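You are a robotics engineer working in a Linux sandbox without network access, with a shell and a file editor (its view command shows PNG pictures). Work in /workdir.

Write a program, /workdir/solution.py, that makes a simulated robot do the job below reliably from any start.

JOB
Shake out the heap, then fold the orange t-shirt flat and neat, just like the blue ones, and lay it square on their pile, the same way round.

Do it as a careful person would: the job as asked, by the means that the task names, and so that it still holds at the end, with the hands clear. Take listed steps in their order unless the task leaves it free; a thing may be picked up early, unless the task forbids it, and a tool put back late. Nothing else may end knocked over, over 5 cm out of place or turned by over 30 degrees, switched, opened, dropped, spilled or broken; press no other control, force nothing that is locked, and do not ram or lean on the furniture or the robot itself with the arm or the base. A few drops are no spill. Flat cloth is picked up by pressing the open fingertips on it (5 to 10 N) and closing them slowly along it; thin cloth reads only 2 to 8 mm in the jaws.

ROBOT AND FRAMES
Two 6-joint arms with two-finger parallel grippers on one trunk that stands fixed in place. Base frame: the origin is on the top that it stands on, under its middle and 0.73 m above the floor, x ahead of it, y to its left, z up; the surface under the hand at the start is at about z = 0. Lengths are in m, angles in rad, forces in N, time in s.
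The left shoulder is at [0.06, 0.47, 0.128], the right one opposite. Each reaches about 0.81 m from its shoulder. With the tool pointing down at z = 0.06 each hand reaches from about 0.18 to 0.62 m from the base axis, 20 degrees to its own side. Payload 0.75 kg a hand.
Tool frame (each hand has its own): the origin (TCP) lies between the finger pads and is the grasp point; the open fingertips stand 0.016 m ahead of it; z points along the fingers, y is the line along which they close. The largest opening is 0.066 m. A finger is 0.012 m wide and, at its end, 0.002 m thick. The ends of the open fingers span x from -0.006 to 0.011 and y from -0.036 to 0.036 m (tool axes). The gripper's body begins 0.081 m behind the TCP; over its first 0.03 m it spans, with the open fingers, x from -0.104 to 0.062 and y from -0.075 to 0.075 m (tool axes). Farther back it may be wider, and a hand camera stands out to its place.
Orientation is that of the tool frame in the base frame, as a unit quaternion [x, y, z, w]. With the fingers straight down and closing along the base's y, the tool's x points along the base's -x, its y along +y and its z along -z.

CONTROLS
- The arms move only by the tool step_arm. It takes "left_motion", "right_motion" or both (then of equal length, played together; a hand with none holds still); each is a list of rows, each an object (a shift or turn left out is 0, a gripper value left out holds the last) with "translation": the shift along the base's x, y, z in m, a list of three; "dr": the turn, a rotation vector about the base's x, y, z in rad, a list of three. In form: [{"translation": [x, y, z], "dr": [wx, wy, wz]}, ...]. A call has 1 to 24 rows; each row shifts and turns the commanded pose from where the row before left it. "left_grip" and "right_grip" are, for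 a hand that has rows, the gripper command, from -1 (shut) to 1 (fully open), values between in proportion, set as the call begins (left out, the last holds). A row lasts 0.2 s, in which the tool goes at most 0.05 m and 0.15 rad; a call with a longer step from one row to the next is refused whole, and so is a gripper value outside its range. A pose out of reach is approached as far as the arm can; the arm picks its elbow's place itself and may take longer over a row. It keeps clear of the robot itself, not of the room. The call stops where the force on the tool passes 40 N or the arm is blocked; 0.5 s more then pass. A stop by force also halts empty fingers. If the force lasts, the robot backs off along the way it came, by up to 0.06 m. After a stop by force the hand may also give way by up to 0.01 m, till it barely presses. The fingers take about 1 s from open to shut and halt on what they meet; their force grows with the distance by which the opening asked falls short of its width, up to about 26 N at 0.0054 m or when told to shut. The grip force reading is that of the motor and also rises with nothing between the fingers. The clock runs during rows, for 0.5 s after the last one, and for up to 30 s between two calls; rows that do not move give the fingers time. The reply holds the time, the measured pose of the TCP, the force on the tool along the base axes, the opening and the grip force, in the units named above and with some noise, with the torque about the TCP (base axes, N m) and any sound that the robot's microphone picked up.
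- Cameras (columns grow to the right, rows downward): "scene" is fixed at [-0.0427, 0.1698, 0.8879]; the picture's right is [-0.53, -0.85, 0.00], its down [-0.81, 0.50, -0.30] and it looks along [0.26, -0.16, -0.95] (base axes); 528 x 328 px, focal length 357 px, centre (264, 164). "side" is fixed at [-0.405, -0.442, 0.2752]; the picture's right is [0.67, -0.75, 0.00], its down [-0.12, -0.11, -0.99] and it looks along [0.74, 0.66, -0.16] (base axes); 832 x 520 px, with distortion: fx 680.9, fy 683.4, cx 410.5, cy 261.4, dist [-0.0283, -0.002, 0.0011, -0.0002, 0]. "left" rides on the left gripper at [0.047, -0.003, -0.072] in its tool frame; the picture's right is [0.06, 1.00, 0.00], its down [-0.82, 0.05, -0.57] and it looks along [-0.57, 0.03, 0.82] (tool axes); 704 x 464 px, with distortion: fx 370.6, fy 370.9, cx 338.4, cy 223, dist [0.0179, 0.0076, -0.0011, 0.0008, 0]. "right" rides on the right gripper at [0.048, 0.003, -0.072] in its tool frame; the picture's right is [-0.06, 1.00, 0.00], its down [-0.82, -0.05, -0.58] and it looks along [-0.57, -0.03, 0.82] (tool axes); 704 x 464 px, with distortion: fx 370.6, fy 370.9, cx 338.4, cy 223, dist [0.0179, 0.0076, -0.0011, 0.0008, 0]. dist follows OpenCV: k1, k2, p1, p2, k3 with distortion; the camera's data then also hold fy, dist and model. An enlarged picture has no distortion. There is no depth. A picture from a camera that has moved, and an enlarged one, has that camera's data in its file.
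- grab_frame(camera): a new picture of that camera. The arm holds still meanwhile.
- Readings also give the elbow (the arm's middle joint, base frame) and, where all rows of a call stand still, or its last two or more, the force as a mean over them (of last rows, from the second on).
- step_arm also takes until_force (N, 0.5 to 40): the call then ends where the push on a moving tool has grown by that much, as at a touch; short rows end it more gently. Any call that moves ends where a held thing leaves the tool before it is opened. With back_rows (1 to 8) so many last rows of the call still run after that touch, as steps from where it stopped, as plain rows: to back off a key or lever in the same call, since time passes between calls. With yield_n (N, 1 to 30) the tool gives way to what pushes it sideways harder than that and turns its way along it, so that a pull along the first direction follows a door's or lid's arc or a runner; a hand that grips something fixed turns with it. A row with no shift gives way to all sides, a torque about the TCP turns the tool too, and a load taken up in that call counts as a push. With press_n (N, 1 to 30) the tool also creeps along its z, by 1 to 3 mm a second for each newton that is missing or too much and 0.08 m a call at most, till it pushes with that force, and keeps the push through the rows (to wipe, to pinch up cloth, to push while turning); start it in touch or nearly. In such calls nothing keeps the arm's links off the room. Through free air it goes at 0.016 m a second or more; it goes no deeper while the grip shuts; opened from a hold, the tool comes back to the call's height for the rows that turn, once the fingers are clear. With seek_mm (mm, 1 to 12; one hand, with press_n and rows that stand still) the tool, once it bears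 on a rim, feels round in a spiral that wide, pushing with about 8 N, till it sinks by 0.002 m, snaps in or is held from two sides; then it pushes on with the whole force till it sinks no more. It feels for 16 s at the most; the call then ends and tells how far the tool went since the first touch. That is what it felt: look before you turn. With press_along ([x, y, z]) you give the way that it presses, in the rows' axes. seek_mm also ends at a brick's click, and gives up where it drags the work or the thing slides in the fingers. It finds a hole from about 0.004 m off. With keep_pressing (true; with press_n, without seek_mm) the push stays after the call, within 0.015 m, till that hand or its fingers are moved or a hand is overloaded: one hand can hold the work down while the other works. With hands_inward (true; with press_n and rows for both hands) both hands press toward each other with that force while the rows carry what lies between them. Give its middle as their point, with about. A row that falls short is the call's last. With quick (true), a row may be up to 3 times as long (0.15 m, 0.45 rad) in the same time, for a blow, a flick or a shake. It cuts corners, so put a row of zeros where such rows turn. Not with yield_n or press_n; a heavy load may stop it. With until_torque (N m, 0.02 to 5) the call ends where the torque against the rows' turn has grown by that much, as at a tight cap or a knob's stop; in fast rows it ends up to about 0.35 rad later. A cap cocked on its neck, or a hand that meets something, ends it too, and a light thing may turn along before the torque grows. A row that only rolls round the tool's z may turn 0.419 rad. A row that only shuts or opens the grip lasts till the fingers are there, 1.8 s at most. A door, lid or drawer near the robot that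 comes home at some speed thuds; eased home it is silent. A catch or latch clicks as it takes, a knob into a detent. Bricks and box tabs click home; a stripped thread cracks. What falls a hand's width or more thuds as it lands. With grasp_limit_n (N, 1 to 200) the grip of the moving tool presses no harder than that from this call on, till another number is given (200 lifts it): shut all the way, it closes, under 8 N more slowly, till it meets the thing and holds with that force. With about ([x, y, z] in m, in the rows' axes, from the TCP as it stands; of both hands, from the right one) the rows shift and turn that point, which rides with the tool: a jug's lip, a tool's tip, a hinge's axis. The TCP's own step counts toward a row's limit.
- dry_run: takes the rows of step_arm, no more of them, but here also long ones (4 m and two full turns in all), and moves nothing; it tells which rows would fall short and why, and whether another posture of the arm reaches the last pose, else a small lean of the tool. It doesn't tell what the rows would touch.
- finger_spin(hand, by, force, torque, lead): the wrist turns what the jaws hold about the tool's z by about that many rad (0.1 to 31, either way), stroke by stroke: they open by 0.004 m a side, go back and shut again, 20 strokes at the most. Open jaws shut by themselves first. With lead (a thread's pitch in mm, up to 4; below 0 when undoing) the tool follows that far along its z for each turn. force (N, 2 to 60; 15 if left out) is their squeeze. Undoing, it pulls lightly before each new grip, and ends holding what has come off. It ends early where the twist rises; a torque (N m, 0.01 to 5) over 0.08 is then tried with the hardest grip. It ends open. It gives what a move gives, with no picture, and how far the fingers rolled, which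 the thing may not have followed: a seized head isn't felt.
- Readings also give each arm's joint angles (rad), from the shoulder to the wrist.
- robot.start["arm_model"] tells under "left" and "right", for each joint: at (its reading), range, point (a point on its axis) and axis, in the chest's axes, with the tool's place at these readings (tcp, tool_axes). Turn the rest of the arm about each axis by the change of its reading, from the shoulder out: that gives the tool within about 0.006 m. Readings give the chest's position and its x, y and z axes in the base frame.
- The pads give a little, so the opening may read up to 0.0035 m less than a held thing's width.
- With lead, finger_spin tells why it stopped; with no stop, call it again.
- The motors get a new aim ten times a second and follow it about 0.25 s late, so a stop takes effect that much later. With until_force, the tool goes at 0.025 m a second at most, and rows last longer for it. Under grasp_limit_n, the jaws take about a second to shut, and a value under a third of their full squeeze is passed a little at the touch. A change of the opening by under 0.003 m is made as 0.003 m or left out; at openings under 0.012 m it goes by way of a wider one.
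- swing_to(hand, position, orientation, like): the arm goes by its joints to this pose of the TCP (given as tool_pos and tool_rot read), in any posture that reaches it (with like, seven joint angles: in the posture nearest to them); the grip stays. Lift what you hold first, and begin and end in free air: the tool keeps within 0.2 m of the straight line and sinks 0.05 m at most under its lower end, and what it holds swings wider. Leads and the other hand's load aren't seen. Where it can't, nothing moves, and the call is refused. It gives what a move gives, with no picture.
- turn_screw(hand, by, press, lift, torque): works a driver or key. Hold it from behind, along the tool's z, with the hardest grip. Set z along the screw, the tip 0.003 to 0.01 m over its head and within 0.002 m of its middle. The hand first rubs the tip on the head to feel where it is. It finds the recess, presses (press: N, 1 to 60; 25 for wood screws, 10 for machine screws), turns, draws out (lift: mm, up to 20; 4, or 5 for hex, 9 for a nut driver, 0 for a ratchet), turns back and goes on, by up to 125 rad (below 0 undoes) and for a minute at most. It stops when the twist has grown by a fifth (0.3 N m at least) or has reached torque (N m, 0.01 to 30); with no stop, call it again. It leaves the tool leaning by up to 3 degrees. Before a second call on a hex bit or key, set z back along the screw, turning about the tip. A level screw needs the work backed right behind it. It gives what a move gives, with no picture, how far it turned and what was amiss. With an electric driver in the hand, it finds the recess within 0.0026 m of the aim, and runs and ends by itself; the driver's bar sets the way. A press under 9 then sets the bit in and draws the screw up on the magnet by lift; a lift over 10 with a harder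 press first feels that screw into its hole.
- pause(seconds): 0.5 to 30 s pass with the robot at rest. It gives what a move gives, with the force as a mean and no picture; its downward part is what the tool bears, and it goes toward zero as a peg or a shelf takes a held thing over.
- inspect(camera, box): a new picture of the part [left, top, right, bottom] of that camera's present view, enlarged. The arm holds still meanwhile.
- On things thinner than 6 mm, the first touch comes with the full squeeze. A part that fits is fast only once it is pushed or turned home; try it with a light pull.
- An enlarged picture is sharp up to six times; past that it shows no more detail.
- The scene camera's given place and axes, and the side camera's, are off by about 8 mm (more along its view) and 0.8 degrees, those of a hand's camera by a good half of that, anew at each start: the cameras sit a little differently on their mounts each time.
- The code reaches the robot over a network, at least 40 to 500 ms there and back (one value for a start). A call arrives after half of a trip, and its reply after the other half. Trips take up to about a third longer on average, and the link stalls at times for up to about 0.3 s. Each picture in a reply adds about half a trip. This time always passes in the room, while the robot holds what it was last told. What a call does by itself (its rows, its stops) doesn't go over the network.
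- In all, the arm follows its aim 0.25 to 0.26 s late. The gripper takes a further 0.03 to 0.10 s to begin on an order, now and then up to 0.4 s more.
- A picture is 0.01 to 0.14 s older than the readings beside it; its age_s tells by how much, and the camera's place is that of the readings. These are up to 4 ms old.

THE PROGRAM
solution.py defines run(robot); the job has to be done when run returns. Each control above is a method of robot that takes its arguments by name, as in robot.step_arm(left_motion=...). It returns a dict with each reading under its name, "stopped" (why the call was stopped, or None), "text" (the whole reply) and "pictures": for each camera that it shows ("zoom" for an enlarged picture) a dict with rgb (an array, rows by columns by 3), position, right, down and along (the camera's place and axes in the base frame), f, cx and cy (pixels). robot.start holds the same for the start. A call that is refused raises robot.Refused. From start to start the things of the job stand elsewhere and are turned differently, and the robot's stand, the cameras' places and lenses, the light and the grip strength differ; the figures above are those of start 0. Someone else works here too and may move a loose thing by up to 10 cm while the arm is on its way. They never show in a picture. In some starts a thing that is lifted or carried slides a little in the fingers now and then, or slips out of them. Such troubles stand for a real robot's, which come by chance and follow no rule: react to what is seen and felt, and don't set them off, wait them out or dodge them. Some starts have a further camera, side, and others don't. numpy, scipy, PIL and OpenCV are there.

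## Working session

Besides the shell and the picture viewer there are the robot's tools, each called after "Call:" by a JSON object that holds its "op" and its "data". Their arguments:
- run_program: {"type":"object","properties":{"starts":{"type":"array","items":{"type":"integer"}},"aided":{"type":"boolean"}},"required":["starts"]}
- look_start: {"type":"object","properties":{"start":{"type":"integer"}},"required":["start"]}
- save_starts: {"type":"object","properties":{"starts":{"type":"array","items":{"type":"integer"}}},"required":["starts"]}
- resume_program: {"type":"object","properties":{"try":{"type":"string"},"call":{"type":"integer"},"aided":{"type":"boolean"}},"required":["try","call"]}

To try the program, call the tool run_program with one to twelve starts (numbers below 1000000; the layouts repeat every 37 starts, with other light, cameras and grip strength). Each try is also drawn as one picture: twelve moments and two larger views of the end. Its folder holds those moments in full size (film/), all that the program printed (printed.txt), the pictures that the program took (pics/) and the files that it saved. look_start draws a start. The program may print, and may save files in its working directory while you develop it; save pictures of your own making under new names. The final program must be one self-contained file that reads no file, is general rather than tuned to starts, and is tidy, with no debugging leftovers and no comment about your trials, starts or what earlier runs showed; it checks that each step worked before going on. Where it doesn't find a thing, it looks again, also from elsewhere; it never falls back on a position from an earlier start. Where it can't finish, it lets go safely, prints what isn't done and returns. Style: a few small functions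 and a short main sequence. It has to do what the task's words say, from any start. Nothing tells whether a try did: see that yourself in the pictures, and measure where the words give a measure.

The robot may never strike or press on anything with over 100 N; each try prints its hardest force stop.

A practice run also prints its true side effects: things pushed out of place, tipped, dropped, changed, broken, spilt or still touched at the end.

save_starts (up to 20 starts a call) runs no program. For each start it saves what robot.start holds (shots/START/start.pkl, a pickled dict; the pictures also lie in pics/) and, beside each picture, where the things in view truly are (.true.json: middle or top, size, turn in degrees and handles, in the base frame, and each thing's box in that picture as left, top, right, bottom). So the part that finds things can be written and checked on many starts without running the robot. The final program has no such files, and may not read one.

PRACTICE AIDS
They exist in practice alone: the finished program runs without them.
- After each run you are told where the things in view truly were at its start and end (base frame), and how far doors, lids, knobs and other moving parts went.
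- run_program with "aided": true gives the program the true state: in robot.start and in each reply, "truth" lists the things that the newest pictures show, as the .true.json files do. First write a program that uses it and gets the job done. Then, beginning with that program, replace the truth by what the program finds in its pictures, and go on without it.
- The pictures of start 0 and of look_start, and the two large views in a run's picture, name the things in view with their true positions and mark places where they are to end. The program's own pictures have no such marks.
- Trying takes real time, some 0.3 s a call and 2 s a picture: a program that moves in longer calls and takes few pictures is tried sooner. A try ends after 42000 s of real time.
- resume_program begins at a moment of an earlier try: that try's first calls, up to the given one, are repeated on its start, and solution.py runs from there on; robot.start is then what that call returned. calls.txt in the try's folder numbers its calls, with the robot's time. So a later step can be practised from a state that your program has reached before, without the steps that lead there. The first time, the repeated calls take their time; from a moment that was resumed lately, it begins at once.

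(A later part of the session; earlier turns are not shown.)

Call:
{"op": "run_program", "data": {"starts": [282350,538486,508365,390044,427617,167878,838528,434040,2185,571567,249769,179566], "aided": false}}

```text
start 282350: the program ran to its end; ended at 1660 s after 948 calls; force stops 0; side effects: none; picture: runs/052_start282350/film.png
truly, at the start (base frame, m): orange t-shirt middle [0.208, -0.038, 0.036], its own corners (two of the hem, then the upper outer ends) [[0.257, -0.096, 0.002], [0.188, -0.05, 0.002], [0.271, 0.049, 0.001], [0.192, -0.134, 0.001]], the middle of its top edge [0.184, 0.07, 0.001], 17% lying open; folded blue t-shirt middle [0.555, 0.255, 0.043], turned 45.0 degrees; folded blue t-shirt middle [0.555, 0.267, 0.022], turned 43.0 degrees; guest laundry board middle [0.561, 0.256, 0.007], turned 44.0 degrees
truly, at the end (base frame, m): orange t-shirt middle [0.548, 0.253, 0.07], its own corners (two of the hem, then the upper outer ends) [[0.443, 0.285, 0.055], [0.51, 0.355, 0.057], [0.521, 0.255, 0.059], [0.52, 0.251, 0.061]], the middle of its top edge [0.478, 0.334, 0.056], 26% lying open; folded blue t-shirt middle [0.556, 0.255, 0.043], turned 45.0 degrees; folded blue t-shirt middle [0.555, 0.267, 0.022], turned 43.0 degrees; guest laundry board middle [0.561, 0.256, 0.007], turned 44.0 degrees
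truly, parts that move: airer winch crank turns from 0 (shut) to 1440 (open) degrees: 0 at the start, 0 to 0 on the way, 0 at the end
Setback: the shirt on the pile is not neat
Setback: the shirt on the pile is not neat
Setback: the shirt on the pile is not neat
Done: the orange shirt lies folded on the pile.

start 538486: the program ran to its end; ended at 1669 s after 914 calls; force stops 0; side effects: none; picture: runs/052_start538486/film.png
truly, at the start (base frame, m): orange t-shirt middle [0.138, -0.108, 0.036], its own corners (two of the hem, then the upper outer ends) [[0.186, -0.167, 0.002], [0.117, -0.121, 0.002], [0.201, -0.022, 0.001], [0.121, -0.205, 0.001]], the middle of its top edge [0.114, -0.001, 0.001], 17% lying open; folded blue t-shirt middle [0.504, 0.178, 0.043], turned 48.0 degrees; folded blue t-shirt middle [0.5, 0.19, 0.022], turned 46.0 degrees; guest laundry board middle [0.51, 0.18, 0.007], turned 47.0 degrees
truly, at the end (base frame, m): orange t-shirt middle [0.507, 0.183, 0.071], its own corners (two of the hem, then the upper outer ends) [[0.428, 0.22, 0.055], [0.485, 0.279, 0.058], [0.491, 0.199, 0.058], [0.432, 0.164, 0.08]], the middle of its top edge [0.423, 0.275, 0.054], 25% lying open; folded blue t-shirt middle [0.504, 0.178, 0.043], turned 48.0 degrees; folded blue t-shirt middle [0.5, 0.19, 0.022], turned 46.0 degrees; guest laundry board middle [0.51, 0.18, 0.007], turned 47.0 degrees
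truly, parts that move: mailer left front ear turns from 90 (shut) to 0 (open) degrees: -0 at the start, -0 to -0 on the way, -0 at the end; airer winch crank turns from 0 (shut) to 1440 (open) degrees: 0 at the start, 0 to 0 on the way, 0 at the end
Setback: the sides are not folded in neatly
Setback: the shirt on the pile is not neat
Setback: the shirt on the pile is not neat
Setback: the shirt hangs bunched up
Setback: the shirt on the pile is not neat
Done: the orange shirt lies folded on the pile.

start 508365: the program ran to its end; ended at 1261 s after 608 calls; force stops 0; side effects: none; picture: runs/052_start508365/film.png
truly, at the start (base frame, m): orange t-shirt middle [0.224, -0.044, 0.036], its own corners (two of the hem, then the upper outer ends) [[0.306, -0.062, 0.004], [0.225, -0.132, 0.001], [0.169, -0.058, 0.009], [0.21, -0.02, 0.001]], the middle of its top edge [0.177, -0.015, 0.015], 15% lying open; folded blue t-shirt middle [0.549, 0.246, 0.043], turned 44.0 degrees; folded blue t-shirt middle [0.549, 0.259, 0.022], turned 41.0 degrees; guest laundry board middle [0.555, 0.247, 0.007], turned 42.0 degrees
truly, at the end (base frame, m): orange t-shirt middle [0.547, 0.246, 0.068], its own corners (two of the hem, then the upper outer ends) [[0.451, 0.307, 0.063], [0.498, 0.343, 0.07], [0.553, 0.248, 0.058], [0.5, 0.243, 0.067]], the middle of its top edge [0.475, 0.334, 0.056], 26% lying open; folded blue t-shirt middle [0.548, 0.246, 0.043], turned 44.0 degrees; folded blue t-shirt middle [0.549, 0.259, 0.022], turned 41.0 degrees; guest laundry board middle [0.555, 0.247, 0.007], turned 42.0 degrees
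truly, parts that move: airer winch crank turns from 0 (shut) to 1440 (open) degrees: 0 at the start, 0 to 0 on the way, 0 at the end
Setback: the shirt on the pile is not neat
Done: the orange shirt lies folded on the pile.

start 390044: the program ran to its end; ended at 641 s after 304 calls; force stops 0; side effects: none; picture: runs/052_start390044/film.png
truly, at the start (base frame, m): orange t-shirt middle [0.23, -0.033, 0.036], its own corners (two of the hem, then the upper outer ends) [[0.182, 0.025, 0.002], [0.25, -0.021, 0.002], [0.167, -0.12, 0.001], [0.247, 0.064, 0.001]], the middle of its top edge [0.254, -0.141, 0.001], 18% lying open; folded blue t-shirt middle [0.554, 0.235, 0.043], turned 47.0 degrees; folded blue t-shirt middle [0.552, 0.247, 0.022], turned 44.0 degrees; guest laundry board middle [0.559, 0.237, 0.007], turned 46.0 degrees
truly, at the end (base frame, m): orange t-shirt middle [0.561, 0.231, 0.069], its own corners (two of the hem, then the upper outer ends) [[0.473, 0.264, 0.059], [0.52, 0.34, 0.059], [0.541, 0.228, 0.059], [0.486, 0.217, 0.085]], the middle of its top edge [0.485, 0.333, 0.056], 27% lying open; folded blue t-shirt middle [0.554, 0.235, 0.043], turned 47.0 degrees; folded blue t-shirt middle [0.552, 0.247, 0.022], turned 44.0 degrees; guest laundry board middle [0.559, 0.237, 0.007], turned 46.0 degrees
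truly, parts that move: airer winch crank turns from 0 (shut) to 1440 (open) degrees: 0 at the start, 0 to 0 on the way, 0 at the end
Setback: the sides are not folded in neatly
Done: the orange shirt lies folded on the pile.

start 427617: the program ran to its end; ended at 1980 s after 1082 calls; force stops 0; side effects: none; picture: runs/052_start427617/film.png
truly, at the start (base frame, m): orange t-shirt middle [0.215, -0.026, 0.036], its own corners (two of the hem, then the upper outer ends) [[0.132, -0.009, 0.004], [0.213, 0.061, 0.001], [0.27, -0.013, 0.009], [0.229, -0.051, 0.001]], the middle of its top edge [0.261, -0.056, 0.015], 15% lying open; folded blue t-shirt middle [0.56, 0.239, 0.043], turned 46.0 degrees; folded blue t-shirt middle [0.558, 0.251, 0.022], turned 44.0 degrees; guest laundry board middle [0.566, 0.24, 0.007], turned 45.0 degrees
truly, at the end (base frame, m): orange t-shirt middle [0.554, 0.233, 0.067], its own corners (two of the hem, then the upper outer ends) [[0.477, 0.297, 0.055], [0.52, 0.34, 0.062], [0.53, 0.239, 0.067], [0.467, 0.205, 0.079]], the middle of its top edge [0.479, 0.323, 0.054], 28% lying open; folded blue t-shirt middle [0.561, 0.238, 0.043], turned 46.0 degrees; folded blue t-shirt middle [0.559, 0.25, 0.022], turned 44.0 degrees; guest laundry board middle [0.566, 0.24, 0.007], turned 45.0 degrees
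truly, parts that move: airer winch crank turns from 0 (shut) to 1440 (open) degrees: 0 at the start, 0 to 0 on the way, 0 at the end
Setback: the shirt is not square on the pile
Setback: the shirt on the pile is not neat
Setback: the shirt on the pile is not neat
Setback: the shirt on the pile is not neat
Setback: the shirt on the pile is not neat
Not done: the orange shirt does not lie neatly folded on the pile.

start 167878: the program ran to its end; ended at 2339 s after 1104 calls; force stops 0; side effects: none; picture: runs/052_start167878/film.png
truly, at the start (base frame, m): orange t-shirt middle [0.067, -0.179, 0.036], its own corners (two of the hem, then the upper outer ends) [[0.115, -0.238, 0.002], [0.047, -0.191, 0.002], [0.13, -0.093, 0.001], [0.05, -0.276, 0.001]], the middle of its top edge [0.043, -0.071, 0.001], 17% lying open; folded blue t-shirt middle [0.425, 0.111, 0.043], turned 56.0 degrees; folded blue t-shirt middle [0.415, 0.119, 0.022], turned 53.0 degrees; guest laundry board middle [0.431, 0.113, 0.007], turned 55.0 degrees
truly, at the end (base frame, m): orange t-shirt middle [0.131, -0.196, 0.012], its own corners (two of the hem, then the upper outer ends) [[0.264, -0.19, 0.013], [0.206, -0.13, 0.023], [0.183, -0.182, 0.011], [0.157, -0.186, 0.007]], the middle of its top edge [0.241, -0.15, 0.002], 29% lying open; folded blue t-shirt middle [0.43, 0.118, 0.043], turned 55.0 degrees; folded blue t-shirt middle [0.415, 0.12, 0.022], turned 53.0 degrees; guest laundry board middle [0.431, 0.113, 0.007], turned 55.0 degrees
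truly, parts that move: airer winch crank turns from 0 (shut) to 1440 (open) degrees: 0 at the start, 0 to 0 on the way, 0 at the end
Setback: the shirt would not lie flat
Setback: the folded shirt could not be picked up
Setback: the folded shirt could not be picked up
Not done: the orange shirt does not lie neatly folded on the pile.

start 838528: the program ran to its end; ended at 834 s after 482 calls; force stops 2, the hardest at 44 N; side effects: none; picture: runs/052_start838528/film.png
truly, at the start (base frame, m): orange t-shirt middle [0.23, -0.033, 0.036], its own corners (two of the hem, then the upper outer ends) [[0.182, 0.025, 0.002], [0.25, -0.021, 0.002], [0.167, -0.12, 0.001], [0.247, 0.064, 0.001]], the middle of its top edge [0.254, -0.141, 0.001], 18% lying open; folded blue t-shirt middle [0.575, 0.244, 0.043], turned 39.0 degrees; folded blue t-shirt middle [0.578, 0.26, 0.022], turned 37.0 degrees; guest laundry board middle [0.581, 0.245, 0.007], turned 38.0 degrees
truly, at the end (base frame, m): orange t-shirt middle [0.566, 0.24, 0.069], its own corners (two of the hem, then the upper outer ends) [[0.51, 0.291, 0.077], [0.546, 0.331, 0.058], [0.559, 0.281, 0.066], [0.488, 0.245, 0.079]], the middle of its top edge [0.521, 0.345, 0.055], 25% lying open; folded blue t-shirt middle [0.575, 0.244, 0.043], turned 39.0 degrees; folded blue t-shirt middle [0.579, 0.26, 0.022], turned 37.0 degrees; guest laundry board middle [0.581, 0.245, 0.007], turned 38.0 degrees
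truly, parts that move: airer winch crank turns from 0 (shut) to 1440 (open) degrees: 0 at the start, 0 to 0 on the way, 0 at the end
Setback: the shirt on the pile is not neat
Setback: stopped in row 4 (left hand): the held thing left the tool; the commanded pose is now the measured one
Done: the orange shirt lies folded on the pile.

start 434040: the program ran to its end; ended at 482 s after 266 calls; force stops 0; side effects: none; picture: runs/052_start434040/film.png
truly, at the start (base frame, m): orange t-shirt middle [0.144, -0.097, 0.036], its own corners (two of the hem, then the upper outer ends) [[0.061, -0.08, 0.004], [0.142, -0.009, 0.001], [0.199, -0.084, 0.009], [0.158, -0.121, 0.001]], the middle of its top edge [0.191, -0.126, 0.015], 15% lying open; folded blue t-shirt middle [0.499, 0.174, 0.043], turned 33.0 degrees; folded blue t-shirt middle [0.504, 0.19, 0.022], turned 31.0 degrees; guest laundry board middle [0.505, 0.174, 0.007], turned 32.0 degrees
truly, at the end (base frame, m): orange t-shirt middle [0.498, 0.172, 0.071], its own corners (two of the hem, then the upper outer ends) [[0.426, 0.219, 0.072], [0.494, 0.292, 0.069], [0.499, 0.186, 0.058], [0.434, 0.149, 0.077]], the middle of its top edge [0.432, 0.262, 0.065], 25% lying open; folded blue t-shirt middle [0.499, 0.174, 0.043], turned 33.0 degrees; folded blue t-shirt middle [0.504, 0.19, 0.022], turned 31.0 degrees; guest laundry board middle [0.505, 0.174, 0.007], turned 32.0 degrees
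truly, parts that move: airer winch crank turns from 0 (shut) to 1440 (open) degrees: 0 at the start, 0 to 0 on the way, 0 at the end
Done: the orange shirt lies folded on the pile.

start 2185: the program ran to its end; ended at 627 s after 353 calls; force stops 1, the hardest at 43 N; side effects: none; picture: runs/052_start2185/film.png
truly, at the start (base frame, m): orange t-shirt middle [0.23, -0.033, 0.036], its own corners (two of the hem, then the upper outer ends) [[0.182, 0.025, 0.002], [0.25, -0.021, 0.002], [0.167, -0.12, 0.001], [0.247, 0.064, 0.001]], the middle of its top edge [0.254, -0.141, 0.001], 18% lying open; folded blue t-shirt middle [0.554, 0.258, 0.043], turned 28.0 degrees; folded blue t-shirt middle [0.557, 0.271, 0.022], turned 25.0 degrees; guest laundry board middle [0.56, 0.258, 0.007], turned 27.0 degrees
truly, at the end (base frame, m): orange t-shirt middle [0.552, 0.244, 0.071], its own corners (two of the hem, then the upper outer ends) [[0.477, 0.314, 0.059], [0.549, 0.363, 0.06], [0.558, 0.253, 0.064], [0.543, 0.275, 0.079]], the middle of its top edge [0.54, 0.358, 0.068], 25% lying open; folded blue t-shirt middle [0.554, 0.258, 0.043], turned 28.0 degrees; folded blue t-shirt middle [0.557, 0.27, 0.022], turned 25.0 degrees; guest laundry board middle [0.56, 0.258, 0.007], turned 27.0 degrees
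truly, parts that move: airer winch crank turns from 0 (shut) to 1440 (open) degrees: 0 at the start, 0 to 0 on the way, 0 at the end
Setback: the shirt is not square on the pile
Done: the orange shirt lies folded on the pile.

start 571567: the program ran to its end; ended at 1944 s after 914 calls; force stops 0; side effects: none; picture: runs/052_start571567/film.png
truly, at the start (base frame, m): orange t-shirt middle [0.23, -0.033, 0.036], its own corners (two of the hem, then the upper outer ends) [[0.182, 0.025, 0.002], [0.25, -0.021, 0.002], [0.167, -0.12, 0.001], [0.247, 0.064, 0.001]], the middle of its top edge [0.254, -0.141, 0.001], 18% lying open; folded blue t-shirt middle [0.559, 0.243, 0.043], turned 42.0 degrees; folded blue t-shirt middle [0.561, 0.258, 0.022], turned 39.0 degrees; guest laundry board middle [0.565, 0.244, 0.007], turned 40.0 degrees
truly, at the end (base frame, m): orange t-shirt middle [0.564, 0.241, 0.071], its own corners (two of the hem, then the upper outer ends) [[0.491, 0.284, 0.062], [0.529, 0.357, 0.056], [0.559, 0.233, 0.061], [0.475, 0.229, 0.086]], the middle of its top edge [0.491, 0.347, 0.055], 25% lying open; folded blue t-shirt middle [0.56, 0.243, 0.043], turned 41.0 degrees; folded blue t-shirt middle [0.562, 0.258, 0.022], turned 39.0 degrees; guest laundry board middle [0.565, 0.244, 0.007], turned 40.0 degrees
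truly, parts that move: airer winch crank turns from 0 (shut) to 1440 (open) degrees: 0 at the start, 0 to 0 on the way, 0 at the end
Setback: the shirt on the pile is not neat
Setback: the sides are not folded in neatly
Setback: the sides are not folded in neatly
Done: the orange shirt lies folded on the pile.

start 249769: the program ran to its end; ended at 2409 s after 1182 calls; force stops 2, the hardest at 48 N; side effects: none; picture: runs/052_start249769/film.png
truly, at the start (base frame, m): orange t-shirt middle [0.159, -0.104, 0.036], its own corners (two of the hem, then the upper outer ends) [[0.111, -0.045, 0.002], [0.18, -0.092, 0.002], [0.096, -0.19, 0.001], [0.176, -0.007, 0.001]], the middle of its top edge [0.183, -0.212, 0.001], 18% lying open; folded blue t-shirt middle [0.506, 0.177, 0.043], turned 60.0 degrees; folded blue t-shirt middle [0.495, 0.185, 0.022], turned 57.0 degrees; guest laundry board middle [0.511, 0.18, 0.007], turned 58.0 degrees
truly, at the end (base frame, m): orange t-shirt middle [0.512, 0.176, 0.068], its own corners (two of the hem, then the upper outer ends) [[0.444, 0.209, 0.065], [0.46, 0.282, 0.065], [0.495, 0.165, 0.061], [0.497, 0.173, 0.063]], the middle of its top edge [0.431, 0.261, 0.055], 27% lying open; folded blue t-shirt middle [0.506, 0.176, 0.043], turned 60.0 degrees; folded blue t-shirt middle [0.495, 0.185, 0.022], turned 57.0 degrees; guest laundry board middle [0.511, 0.179, 0.007], turned 58.0 degrees
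truly, parts that move: airer winch crank turns from 0 (shut) to 1440 (open) degrees: 0 at the start, 0 to 0 on the way, 0 at the end
Setback: the shirt on the pile is not neat
Setback: the shirt is not square on the pile
Setback: the shirt on the pile is not neat
Setback: the shirt on the pile is not neat
Not done: the orange shirt does not lie neatly folded on the pile.

start 179566: the program ran to its end; ended at 1954 s after 1134 calls; force stops 0; side effects: gl pile was pushed out of place; picture: runs/052_start179566/film.png
truly, at the start (base frame, m): orange t-shirt middle [0.23, -0.033, 0.036], its own corners (two of the hem, then the upper outer ends) [[0.182, 0.025, 0.002], [0.25, -0.021, 0.002], [0.167, -0.12, 0.001], [0.247, 0.064, 0.001]], the middle of its top edge [0.254, -0.141, 0.001], 18% lying open; folded blue t-shirt middle [0.555, 0.254, 0.043], turned 34.0 degrees; folded blue t-shirt middle [0.56, 0.27, 0.022], turned 32.0 degrees; guest laundry board middle [0.561, 0.254, 0.007], turned 33.0 degrees
truly, at the end (base frame, m): orange t-shirt middle [0.512, 0.217, 0.071], its own corners (two of the hem, then the upper outer ends) [[0.478, 0.216, 0.084], [0.426, 0.276, 0.08], [0.494, 0.201, 0.061], [0.553, 0.191, 0.102]], the middle of its top edge [0.446, 0.235, 0.069], 16% lying open; folded blue t-shirt middle [0.574, 0.307, 0.043], turned 39.0 degrees; folded blue t-shirt middle [0.55, 0.253, 0.022], turned 35.0 degrees; guest laundry board middle [0.561, 0.254, 0.007], turned 33.0 degrees
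truly, parts that move: airer winch crank turns from 0 (shut) to 1440 (open) degrees: 0 at the start, 0 to 0 on the way, 0 at the end
Setback: the shirt is not square on the pile
Setback: the shirt does not lie face up on the pile
Setback: the shirt does not lie face up on the pile
Setback: the shirt does not lie face up on the pile
Setback: the shirt does not lie face up on the pile
Setback: the shirt does not lie face up on the pile
Not done: the orange shirt does not lie neatly folded on the pile.
```

```bash
cd /workdir && dev/keep 052; ls runs | tail -30; ls dev
```

```text
4.5G	keep
050_start315
050_start316
050_start320
050_start321
050_start327
050_start329
051_start114595
051_start15223
051_start193409
051_start339146
051_start419131
051_start426810
051_start487593
051_start657118
051_start688015
051_start84446
051_start846031
051_start973076
052_start167878
052_start179566
052_start2185
052_start249769
052_start282350
052_start390044
052_start427617
052_start434040
052_start508365
052_start538486
052_start571567
052_start838528
__pycache__
at.py
batch.py
brief.py
build
col.py
col2.py
col3.py
core.py
dg
ed.py
end.py
ex2.py
exp1.py
ext.py
fake.py
farv.py
fb.py
fg
fin.py
final.py
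final_051.py
final_052.py
fing.py
first.py
first2.py
fits.py
gr.py
half.py
hc.py
hl.py
holds.py
hook.py
job.py
job_v10_037.py
job_v11_039.py
job_v12_040.py
job_v13_041.py
job_v14_042.py
job_v15_043.py
job_v16_044.py
job_v17_045.py
job_v18_046.py
job_v19_047.py
job_v1_foldhang.py
job_v20_048.py
job_v21_049.py
job_v21a.py
job_v22_050.py
job_v23.py
job_v2_openhang.py
job_v3.py
job_v4_foldside.py
job_v5_open2.py
job_v6_pins.py
job_v7_dprime.py
job_v8_031.py
job_v9_032.py
judge.py
keep
kin.py
land.py
landcheck.py
last
lays.py
layset.py
layst.py
lc2.py
len.py
lg
lg2
lgt.py
meas.py
meas2.py
piles.json
pk.py
pv.py
rel.py
res.py
resume.py
rl.py
sc.py
sd.py
seq.py
seq2.py
shape.py
sites.py
span.py
spy.py
sqt.py
stage.py
strip.py
tips.py
tr.py
tt.py
viz.py
wid.py
wr.py
z.py
```

```bash
cd /workdir && cat solution.py | sed -n 1,520p
```

```text
"""Shake out the orange t-shirt, fold it like the blue ones and lay it on their pile.

The shirt is shaken out and turned over until it lies flat on its front. Its sides are folded in and its hem is laid on
its shoulders. Both hands then lift it by the shoulders, which brings its front up, and draw it onto the pile. Each step
is checked by camera or by the jaws' opening; after a setback the shirt is shaken out anew.
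"""
from collections import namedtuple
from contextlib import suppress
from functools import partial
from itertools import product
from operator import itemgetter

import cv2
import numpy as np
from numpy.linalg import norm
from scipy import ndimage, stats
from scipy.spatial.transform import Rotation

LAST_ATTEMPT, LAST_SHAKE = 1900, 2200  # times after which these are no longer begun

# The robot.
HANDS = ("left", "right")
OTHER = {"left": "right", "right": "left"}
SIDE = {"left": 1.0, "right": -1.0}
SHOULDER = {h: np.array([0.06, 0.47 * SIDE[h], 0.128]) for h in HANDS}
LIMB, HAND_LENGTH, TIP, FULL_GAP = 0.303, 0.216, 0.016, 0.066
FARTHEST, WRIST_REACH, WRIST_BEND, WRIST_ROLL = 0.803, 0.58, (0.18, 2.0), 2.8
PAST_POLE = 0.075  # the least x of a hand that reaches across, for its forearm to clear the camera's pole
STRAY = {"left": 0.012, "right": 0.025}  # how far a sighting may be off the usual; the left hand works beside the pile
SKEW = {"left": 0.65, "right": -0.12}  # of the hands that carry the folded shirt
STEEP, LEVEL = 0.57, 0.17  # their fingers' dip on the table and above it

# Pictures are resampled onto this map of the table.
CELL = 0.002
GRID = np.stack(np.meshgrid(np.arange(0.9, -0.2, -CELL), np.arange(0.6, -0.5, -CELL), indexing="ij"), -1)

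# The flat shirt, as (across, toward the hem) from its middle.
HALF = np.array([(0.03, -0.222), (0.058, -0.236), (0.16, -0.191), (0.268, -0.128), (0.215, -0.031),
                 (0.173, -0.041), (0.173, 0.236)])
OUTLINE = np.vstack([HALF, HALF[::-1] * (-1, 1)])
BY_SHOULDER = np.array([(0.16, 0.22), (0.165, -0.175)])  # holds on a hem corner and that side's shoulder
BY_SLEEVE = np.array([(0.16, 0.22), (0.246, -0.122)])
SLEEVE_TOP = np.array([0.225, -0.138])
NEAR_CREASE, FAR_CREASE = 0.09, 0.106

# The folded shirts, as (across, toward the collar) from their middle.
FOLDED = np.array([(0.06, 0.109), (0.1, 0.094), (0.101, -0.05), (0.095, -0.115)])  # one side, from collar to fold
TAPER = (0.007, 0.002)  # by which a blue shirt measures more than its bulk
PILE_TOP, ON_PILE = 0.053, 0.068  # the pile's height without and with the orange shirt


class Setback(Exception):
    """A step did not work out."""


def require(condition, complaint):
    if not condition:
        raise Setback(complaint)


# ---------------------------------------------------------------- geometry

def at(xy, z):
    return np.array([xy[0], xy[1], z])


def direction(v):
    return np.arctan2(v[1], v[0])


def heading(angle):
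    return np.stack([np.cos(angle), np.sin(angle)], -1)


def turned(points, angle):
    return points[..., :1] * heading(angle) + points[..., 1:] * heading(angle + np.pi / 2)


def reach(hand, xy):
    return norm(xy - SHOULDER[hand][:2], axis=-1)


def along(polygon, step):
    return np.vstack([np.linspace(p, q, 1 + int(norm(q - p) / step), endpoint=False)
                      for p, q in zip(polygon, np.roll(polygon, -1, 0))])


class Site(namedtuple("Site", "middle angle")):
    """Where a shirt lies, with axes across and along it. Spread out, it lies crosswise, its hem to the left."""

    def point(self, across, lengthwise):
        return self.middle + turned(np.array([across, lengthwise]), self.angle)

    def local(self, xy):
        return turned(xy - self.middle, -self.angle)

    def distance(self):
        return np.sum(self.middle * heading(self.angle), -1)


# ---------------------------------------------------------------- pictures

def cells(points):
    return np.rint((GRID[0, 0] - points) / CELL).astype(np.int32)


def sample(field, points):
    i = np.clip(cells(points), 0, np.array(field.shape) - 1)
    return field[i[..., 0], i[..., 1]]


def filled(polygon):
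    return cv2.fillPoly(np.zeros(GRID.shape[:2], np.uint8), [cells(polygon)[:, ::-1].copy()], 1) > 0


def disc(middle, radius):
    return norm(GRID - middle, axis=2) < radius


def depth_in(mask):
    """Distance from the mask's edge, positive inside."""
    inside, outside = (cv2.distanceTransform(m.astype(np.uint8), cv2.DIST_L2, 5).clip(0.5, 999) for m in (mask, ~mask))
    return (inside - outside) * CELL


def grown(mask, by):
    return depth_in(mask) > -by


def area(mask):
    return mask.sum() * CELL ** 2


def largest(mask):
    """The mask's largest patch, without holes and without narrow strips such as the table's wooden edge."""
    labels, _ = ndimage.label(ndimage.binary_opening(mask, iterations=2) & grown(grown(mask, -0.011), 0.018))
    return ndimage.binary_fill_holes(labels == 1 + np.argmax(np.bincount(labels.ravel(), minlength=2)[1:]))


def further_in(mask, xy, by):
    points = GRID[mask]
    distances = norm(points - xy, axis=1)
    return xy + by * heading(direction(points[distances < distances.min() + 0.05].mean(0) - xy))


def project(pic, points):
    d = points - pic["position"]
    depth = np.maximum(d @ pic["along"], 1e-3)
    x, y = d @ pic["right"] / depth, d @ pic["down"] / depth
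    k1, k2 = pic.get("dist", (0, 0))[:2]
    r = np.minimum(x * x + y * y, 4)
    k = 1 + r * (k1 + r * k2)
    return np.stack([pic["cx"] + pic["f"] * x * k, pic["cy"] + pic.get("fy", pic["f"]) * y * k], -1)


def top_view(pic, z=0.005, part=True):
    """The picture (or a part of it) as a map of the plane at height z; black where it shows nothing."""
    uv = project(pic, np.insert(GRID, 2, z, -1)).astype(np.float32) - 0.5
    return cv2.remap(np.maximum(pic["rgb"], 1) * part, uv[..., 0], uv[..., 1], cv2.INTER_LINEAR)


def channels(view):
    return cv2.GaussianBlur(view.astype(np.float32), (0, 0), 0.7).transpose(2, 0, 1)


def orange(view):
    r, g, b = channels(view)
    return (r > 0.98 * g) & (r > np.where(r > 245, 1.5, 1.7) * b) & (r > 35)


def blue(view):
    r, g, b = channels(view)
    return (b > 1.45 * r) & (b > 1.17 * g) & (b > 20)


def chest_print(view, cloth):
    r, g, _ = channels(view)
    return (g > 0.72 * r) & (g > 1.2 * np.median(g[cloth])) & (r > 0.85 * np.median(r[cloth])) & grown(cloth, -0.01)


def shows_print(view, cloth):
    return area(chest_print(view, cloth)) > 4e-4


def wrinkles(view, plain):
    """How much the shading varies over these plain parts of the cloth."""
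    shade = np.log(channels(view)[1] + 1) * plain
    fine, coarse = (ndimage.gaussian_filter(shade, s) / ndimage.gaussian_filter(plain + 1e-6, s) for s in (1.2, 6))
    return np.std((fine - coarse)[plain])


def free_table(view, cloth):
    """The plain surface that the cloth lies on."""
    log = np.log(view.astype(np.float32) + 12)
    slope = np.max([ndimage.gaussian_gradient_magnitude(log[..., c], 1.5) for c in range(3)], 0)
    plain = ((slope < 0.03) | grown(cloth, 0.022)) & view.any(2)
    labels, _ = ndimage.label(ndimage.binary_opening(plain, iterations=4))
    return grown(grown(labels == np.bincount(labels[cloth]).argmax(), 0.012), -0.006)


# ---------------------------------------------------------------- the shirt's outline
# A fit is (x, y, turn, fold normal, fold distance, stretch): the flat shirt, folded over along at most one line.

MAP_MIDDLE = GRID.mean((0, 1))
PATTERN = depth_in(filled(OUTLINE + MAP_MIDDLE))
RIM = along(OUTLINE, 0.03)


def past_fold(fit, q):
    """How far the shirt's points q lie beyond the fit's fold, and the fold's normal."""
    normal = heading(fit[..., 3:4])
    return q[..., :1] * normal[..., :1] + q[..., 1:] * normal[..., 1:] - fit[..., None, 4:5], normal


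def stretch(fit):
    return 1 + np.clip(fit[..., None, 5:], 0, 0.04) * (0, 1)


def placed(fit, q):
    """Where the shirt's points q lie on the table."""
    q = q * stretch(fit)
    d, normal = past_fold(fit, q)
    return turned(q - 2 * np.maximum(d, 0) * normal, fit[..., 2:3]) + fit[..., None, :2]


def fit_depth(fit, points):
    """How far these points of the table lie inside the fit's outline."""
    q = turned(points - fit[..., None, :2], -fit[..., 2:3])
    d, normal = past_fold(fit, q)
    layers = (sample(PATTERN, layer / stretch(fit) + MAP_MIDDLE) for layer in (q, q - 2 * d * normal))
    return np.minimum(-d[..., 0], np.maximum(*layers))


def search(cost, seeds, spread, breadth, rounds=50):
    """Minimise cost by shrinking random steps from the best of the seeds."""
    rng, costs = np.random.default_rng(0), cost(seeds)
    for keep, scale in zip(np.geomspace(breadth, 6, rounds).astype(int), np.geomspace(1, 0.05, rounds)):
        seeds, costs = seeds[np.argsort(costs)[:keep]], np.sort(costs)[:keep]
        others = seeds + rng.normal(size=(max(3, breadth // keep), *seeds.shape)) * spread * scale
        seeds, costs = np.vstack([seeds[None], others]), np.vstack([costs, cost(others)])
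        seeds, costs = seeds[costs.argmin(0), np.arange(costs.shape[1])], costs.min(0)
    return seeds[costs.argmin()], costs.min()


def misfit(*distances):
    return sum(np.log1p((d / 0.008) ** 2).mean(-1) for d in distances)


def edge_points(mask, hidden):
    """Points picked at random from the visible part of the mask's edge."""
    edge = mask & ~ndimage.binary_erosion(mask) & ~grown(hidden & ~mask, 0.006)
    return np.random.default_rng(0).permutation(GRID[edge])[:200]


def fit_shirt(cloth, hidden, site=None, fold=1.0):
    """The best fit to the cloth's silhouette, and its error.

    Given a site, it is that of a shirt lying about there, its near side folded at the distance fold."""
    edge, outside = edge_points(cloth, hidden)[:130], np.maximum(-depth_in(cloth | hidden), 0)
    require(len(edge) > 50, "too little of the shirt's edge is in view")

    def cost(fit):
        return misfit(fit_depth(fit, edge), sample(outside, placed(fit, RIM)))

    def at_site(flip):
        seeds = [[*site.middle, site.angle + flip + t, np.pi - flip, fold, 0.015] for t in np.linspace(-0.4, 0.4, 61)]
        return search(cost, np.array(seeds), [0.02, 0.02, 0.08, 0.06, 0.012, 0.01], 60)
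    if site:
        (fit, error), (_, if_reversed) = at_site(0), at_site(np.pi)
        return fit, error if error < if_reversed + 0.3 else np.inf
    low, high = [-0.04, -0.04, 0, 0, 0, 0], [0.04, 0.04, 2 * np.pi, 2 * np.pi, 0.55, 0]
    seeds = np.random.default_rng(0).uniform(low, high, (12000, 6))
    seeds[:, 4] **= 2
    seeds[:, :2] += GRID[cloth].mean(0) - placed(seeds, 0.75 * RIM).mean(1)
    return search(cost, seeds, [0.02, 0.02, 0.15, 0.2, 0.025, 0], 700)


def flaw(cloth, hidden, fit, error):
    """How far the cloth is from lying as flat as the fit (1 is good enough), and whether more so at the hem."""
    missing = np.maximum(-sample(depth_in(cloth | hidden), placed(fit, RIM)), 0)
    shares = missing / np.where(RIM[:, 1] > 0, 0.024, 0.014)
    return max(error / 0.5, shares[abs(RIM[:, 0]) < 0.13].max()), missing @ np.sign(RIM[:, 1] - 0.03) > 0


def squared(cloth, site):
    """The site, turned little from the given one, of the rectangle round the cloth, and that rectangle's size."""
    points = GRID[cloth]
    site = min((site._replace(angle=site.angle + turn) for turn in np.arange(-0.78, 0.79, 0.01)),
               key=lambda s: np.ptp(np.percentile(s.local(points[::3]), (1, 99), axis=0), axis=0).prod())
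    low, high = np.percentile(site.local(points), (0, 100), axis=0)
    return site._replace(middle=site.point(*(low + high) / 2)), high - low + CELL


def bulk(cloth, site):
    """As squared, but leaving aside what sticks out."""
    site, _ = squared(cloth, site)
    low, high = np.percentile(site.local(GRID[cloth]), (4, 96), axis=0)
    return site._replace(middle=site.point(*(low + high) / 2)), (high - low) / 0.92


def corner(cloth, site, side, end, inside):
    """The spot, in the site's axes, that lies so far inside one side and one end of the cloth."""
    a, b = (site.local(GRID[cloth]) * (side, end)).T
    line = np.percentile(a[abs(np.percentile(b, 97) - 0.03 - b) < 0.015], 98) + 0.004 - inside[0]
    return np.array([line, np.percentile(b[abs(line - a) < 0.008], 99) + 0.002 - inside[1]]) * (side, end)


# ---------------------------------------------------------------- the table

def aligned(pic, edge, guess):
    """The turn of the camera, close to the guess, that brings the cloth's edge in its picture onto these points."""
    view, place = top_view(pic, part=pic["clear"]), pic["position"]
    rays = np.insert(edge, 2, 0.005, -1) - place
    depth = depth_in(orange(view))

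    def shown(turn):
        d = rays - np.cross(turn[..., None, :], rays)
        return place[:2] + d[..., :2] * rays[:, 2:] / d[..., 2:]

    def cost(turn):
        return misfit(sample(depth, shown(turn))) + 30 * np.sum((turn - guess) ** 2, -1)
    rays = rays[sample(depth_in(view.any(2)), shown(guess)) > 0.03]
    if len(rays) < 15:
        return guess
    return search(cost, guess + np.random.default_rng(0).normal(0, 0.04, (1500, 3)), 0.015, 60, 25)[0]


def blended(view, extra):
    """The view, with what it misses taken from the extra one."""
    valid = grown(extra.any(2), -0.006)
    both = valid & view.any(2)
    weight = np.where(valid, np.clip(depth_in(view.any(2)) / 0.03, 0, 1), 1)[..., None]
    return weight * view + (1 - weight) * extra * np.median(view[both] / np.maximum(extra[both], 1), 0)


def best_site(lacks):
    """The site at which the shortcomings that lacks yields are least."""
    def cost(p):
        return np.sum(np.maximum(list(lacks(Site(p[..., :2], p[..., 2]))), 0) ** 2, 0) + 1e-3 * p[..., 2] ** 2
    seeds = np.random.default_rng(0).uniform([0.1, -0.2, -0.8], [0.4, 0.2, 0.8], (2000, 3))
    best, _ = search(cost, seeds, [0.01, 0.01, 0.05], 40, 20)
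    return Site(best[:2], best[2])


class Table:
    """A map of the table from the scene camera, filled in from a hand's camera where that shows too little."""

    def __init__(self, arms):
        self.arms, self.turns, self.clutter = arms, {h: np.zeros(3) for h in HANDS}, GRID[..., 0] < -0.03
        heap, view = self.look(whole=True)
        self.clutter = grown(orange(view) & ~grown(heap, 0.016), 0.004)
        self.seen = depth_in(view.any(2))
        self.free = free_table(view, heap)
        from_pile = -depth_in(blue(view) & ~grown(self.free, -0.01)) - 0.012
        from_robot = [norm(GRID, axis=2) - 0.05] + [reach(h, GRID) - 0.11 for h in HANDS]
        self.room = np.min([depth_in(self.free | (self.seen < 0.012)), from_pile, *from_robot], 0)
        self.shaking_site, self.folding_site = best_site(self.lacks_to_shake), best_site(self.lacks_to_fold)
        self.lane = np.clip(self.shaking_site.middle[0] - 0.02, 0.17, 0.21)  # the x at which the shirt is drawn out

    def look(self, whole=False):
        """The cloth's mask and the map."""
        view = top_view(self.arms.frame("scene"))
        cloth, unseen = largest(orange(view) & ~self.clutter), ~view.any(2)
        wanted = grown(cloth, 0.01) | (whole or area(cloth) < 0.003) & disc((0.22, 0), 0.22)
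        for hand in HANDS:
            if area(wanted & unseen & (SIDE[hand] * GRID[..., 1] > 0)) > 0.0004 and not self.arms.holds(hand):
                view = blended(view, self.from_above(hand, edge_points(cloth, unseen)))
                cloth, unseen = largest(orange(view) & ~self.clutter), ~view.any(2)
        require(area(cloth) > 0.003, "the orange shirt is not in view")
        return cloth, view

    def from_above(self, hand, edge):
        """The map from that hand's camera, lined up on this edge of the cloth."""
        arms, side = self.arms, SIDE[hand]
        lookout = arms.pose(hand, (0.34, 0.31 * side) - arms.offset[hand], 0.5, -3.1 * side, (0.68, -0.3 * side))
        with suppress(Setback):
            arms.go({hand: [lookout]}, FULL_GAP, 0.1)
        pic = arms.picture(hand)
        arms.go({hand: [arms.parked(hand)]}, step=0.1)
        self.turns[hand] = aligned(pic, edge, self.turns[hand])
        for axis in ("right", "down", "along"):
            pic[axis] = Rotation.from_rotvec(self.turns[hand]).apply(pic[axis])
        return top_view(pic, part=pic["clear"])

    def hidden(self, cloth, view):
        """Where the map tells nothing of the cloth: off the free table, out of view or under an arm."""
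        return grown(~self.free | (view.max(2) < 0.6 * np.median(view[self.free & ~cloth & view.any(2)])), 0.006)

    def cramped(self, site, outline, ends):
        """By how much a shirt laid at the site lacks room or view, and the hands that lay it lack room or reach."""
        for q in outline:
            yield from (0.3 * (0.03 - sample(field, site.point(*q))) for field in (self.room, self.seen))
        for hand, (a, b) in ends:
            run_up, end = site.point(0.34, b), site.point(a, b)
            yield from (4 * (0.2 - reach(hand, end)), 4 * (0.15 - norm(end, axis=-1)), 0.4 * (0.05 - end[..., 0]),
                        0.5 * (reach(hand, run_up) - 0.66))

    def lacks_to_shake(self, site):
        outline = along(np.array([(-0.13, -0.27), (0.19, -0.1), (0.19, 0.1), (-0.13, 0.27)]), 0.06)
        yield from self.cramped(site, outline, [(h, (-0.11, 0.24 * SIDE[h])) for h in HANDS])
        yield from (9 * (0.18 - site.distance()), 0.2 * (site.distance() - 0.22))
        for hand in HANDS:
            sleeve = site.point(0.18, -0.03 * SIDE[hand])
            yield from (2 * (0.04 - sample(self.room, sleeve)), 2 * (reach(hand, sleeve) - 0.66))

    def lacks_to_fold(self, site):
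        yield from self.cramped(site, RIM[RIM[:, 0] > -0.18][::2], zip(HANDS, (0.02, 0) + BY_SLEEVE * (-1, 1)))
        yield from self.cramped(site, [], [("right", (0.02, 0) + BY_SHOULDER[1] * (-1, 1))])
        for q in product((-0.11, 0.11), np.linspace(-0.23, 0.23, 14)):
            yield 0.02 - sample(self.room, site.point(*q))
        for hand, q in zip(HANDS, BY_SLEEVE):
            yield from (4 * (0.035 - sample(self.room, site.point(*q))), reach(hand, site.point(*q)) - 0.56)
        yield from (3 * (reach("left", site.point(0.1, -0.18)) - 0.69),
                    3 * (reach("right", site.point(0.08, 0.22)) - 0.72), 9 * (0.2 - site.distance()))

    def can_pinch(self, hand, xy):
        own = xy + self.arms.offset[hand]
        clear = (norm(own, axis=-1) > 0.115) & ((SIDE[hand] * own[..., 1] > 0) | (own[..., 0] > PAST_POLE + 0.01))
        return clear & (sample(self.room, xy) > 0.03) & (abs(reach(hand, own) - 0.445) < 0.275)

    def hold_near(self, cloth, hand, xy):
        """The spot just inside the cloth's edge that the hand can pinch nearest to xy, and how far off it is."""
        points = GRID[cloth]
        misses = norm(points - xy, axis=1) + 2 * abs(depth_in(cloth)[cloth] - 0.013) + ~self.can_pinch(hand, points)
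        return points[misses.argmin()], misses.min()


# ---------------------------------------------------------------- the arms
# A pose is (x, y, z, yaw, tilt x, tilt y): the fingertips' place, the heading across which they close,
# and the way and angle by which the fingers lean from straight down. A spot is (place, yaw) or (place, yaw, tilt).

def tilted(tilt):
    return Rotation.from_rotvec(tilt @ np.array([(0, -1, 0), (1, 0, 0)]))


def fingers(tilt):
    return tilted(tilt).apply([0, 0, -1])


def moved(pose, by):
    return pose + np.pad(by, (0, 6 - len(by)))


def within_reach(arm, yaw, tilt):
    """The yaw and tilt nearest to those asked with which the fingertips get to arm from the shoulder."""
    leans, outward = np.linspace(-1, 2, 301), heading(direction(arm))
    sideways = tilt - np.dot(tilt, outward) * outward
    tilts = tilt - np.clip((norm(arm) - 0.72) / 0.05, 0, 1) * sideways + leans[:, None] * outward
    wrists = arm - HAND_LENGTH * fingers(tilts)
    span = norm(wrists, axis=1)
    slopes = np.arccos(wrists[:, 2] / span) + np.arccos(np.minimum(span / (2 * LIMB), 1))
    bends = np.pi - np.sum(tilts * heading(direction(wrists.T)), 1) - slopes
    i = np.argmin(np.maximum(span - WRIST_REACH, 0) + abs(bends - np.clip(bends, *WRIST_BEND)) + 0.055 * abs(leans))
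    _, elbow_axis, forearm = Rotation.from_euler("ZY", [direction(wrists[i]), slopes[i]]).as_matrix().T
    wrist_axis = tilted(-tilts[i]).apply(np.cross(forearm, fingers(tilts[i])) + 0.1 * elbow_axis)
    unrolled = direction([wrist_axis[1], -wrist_axis[0]])
    return unrolled if yaw is None else np.clip(yaw, unrolled - WRIST_ROLL, unrolled + WRIST_ROLL), *tilts[i]


def reachable(hand, pose):
    return np.array([*pose[:3], *within_reach(pose[:3] - SHOULDER[hand], pose[3], pose[4:])])


def steps_between(start, end, count):
    """The TCP's shifts and turns along the way from one pose to another."""
    poses = np.linspace(start, end, count + 1)
    turns = tilted(poses[:, 4:]) * Rotation.from_rotvec(poses[:, 3:4] * (0, 0, 1))
    return np.diff(poses[:, :3] - TIP * fingers(poses[:, 4:]), axis=0), (turns[1:] * turns[:-1].inv()).as_rotvec()


class Arms:
    """Both arms, moved by the places of their fingertips."""

    def __init__(self, robot):
        self.robot, self.now = robot, robot.start
        self.aim = {h: self.measured(h) for h in HANDS}
        self.offset = {h: np.zeros(2) for h in HANDS}  # from the scene camera's map to each hand's own
        self.sightings = {h: [] for h in HANDS}

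    # What is read and seen.

    def measured(self, hand):
        turn, joints = Rotation.from_quat(self.now[hand + "_tool_rot"]), self.now[hand + "_joint angles"]
        ahead = turn.apply([0, 0, 1])
        tilt = np.arctan2(norm(ahead[:2]), -ahead[2]) * heading(direction(ahead))
        yaw = np.unwrap([SIDE[hand] * (joints[-1] - joints[0]), direction((tilted(-tilt) * turn).apply([-1, 0, 0]))])[1]
        return np.array([*self.now[hand + "_tool_pos"] + TIP * ahead, yaw, *tilt])

    def tip(self, hand):
        return self.measured(hand)[:3] - at(self.offset[hand], 0)

    def apart(self):
        return (self.tip("left") - self.tip("right"))[:2]

    def between(self):
        return (self.tip("left") + self.tip("right")) / 2

    def holds(self, hand, least=0.0004):
        return least < self.now[hand + "_finger_gap"] < 0.025

    def frame(self, camera):
        return self.robot.grab_frame(camera=camera)["pictures"][camera]

    def picture(self, hand):
        """The hand camera's picture, with a mask of the part that is clear of the fingers."""
        pic = self.frame(hand)
        u, v = project(pic, self.measured(hand)[:3])
        rows, columns = np.indices(pic["rgb"].shape[:2])[..., None]
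        between = (5 * self.now[hand + "_finger_gap"] - 0.06) * pic["f"] + 0.3 * np.maximum(rows - v, 0)
        return {**pic, "clear": (rows < v - 0.11 * pic["f"]) | (abs(columns - u) < between)}

    def sight(self, hand, xy, cloth, colour=orange, z=0.005):
        """Match the hand camera's view of the cloth near xy with the map, and so correct that hand's offset."""
        pic, offset = self.picture(hand), self.offset[hand]
        found = colour(top_view(pic, z))
        known = grown(top_view(pic, z, pic["clear"]).any(2), -0.003) & disc(xy + offset, 0.08)
        if found[known].sum() < 60:
            return
        steps = np.arange(-0.04, 0.041, CELL)
        shifts = np.stack(np.meshgrid(steps, steps), -1).reshape(-1, 2)
```

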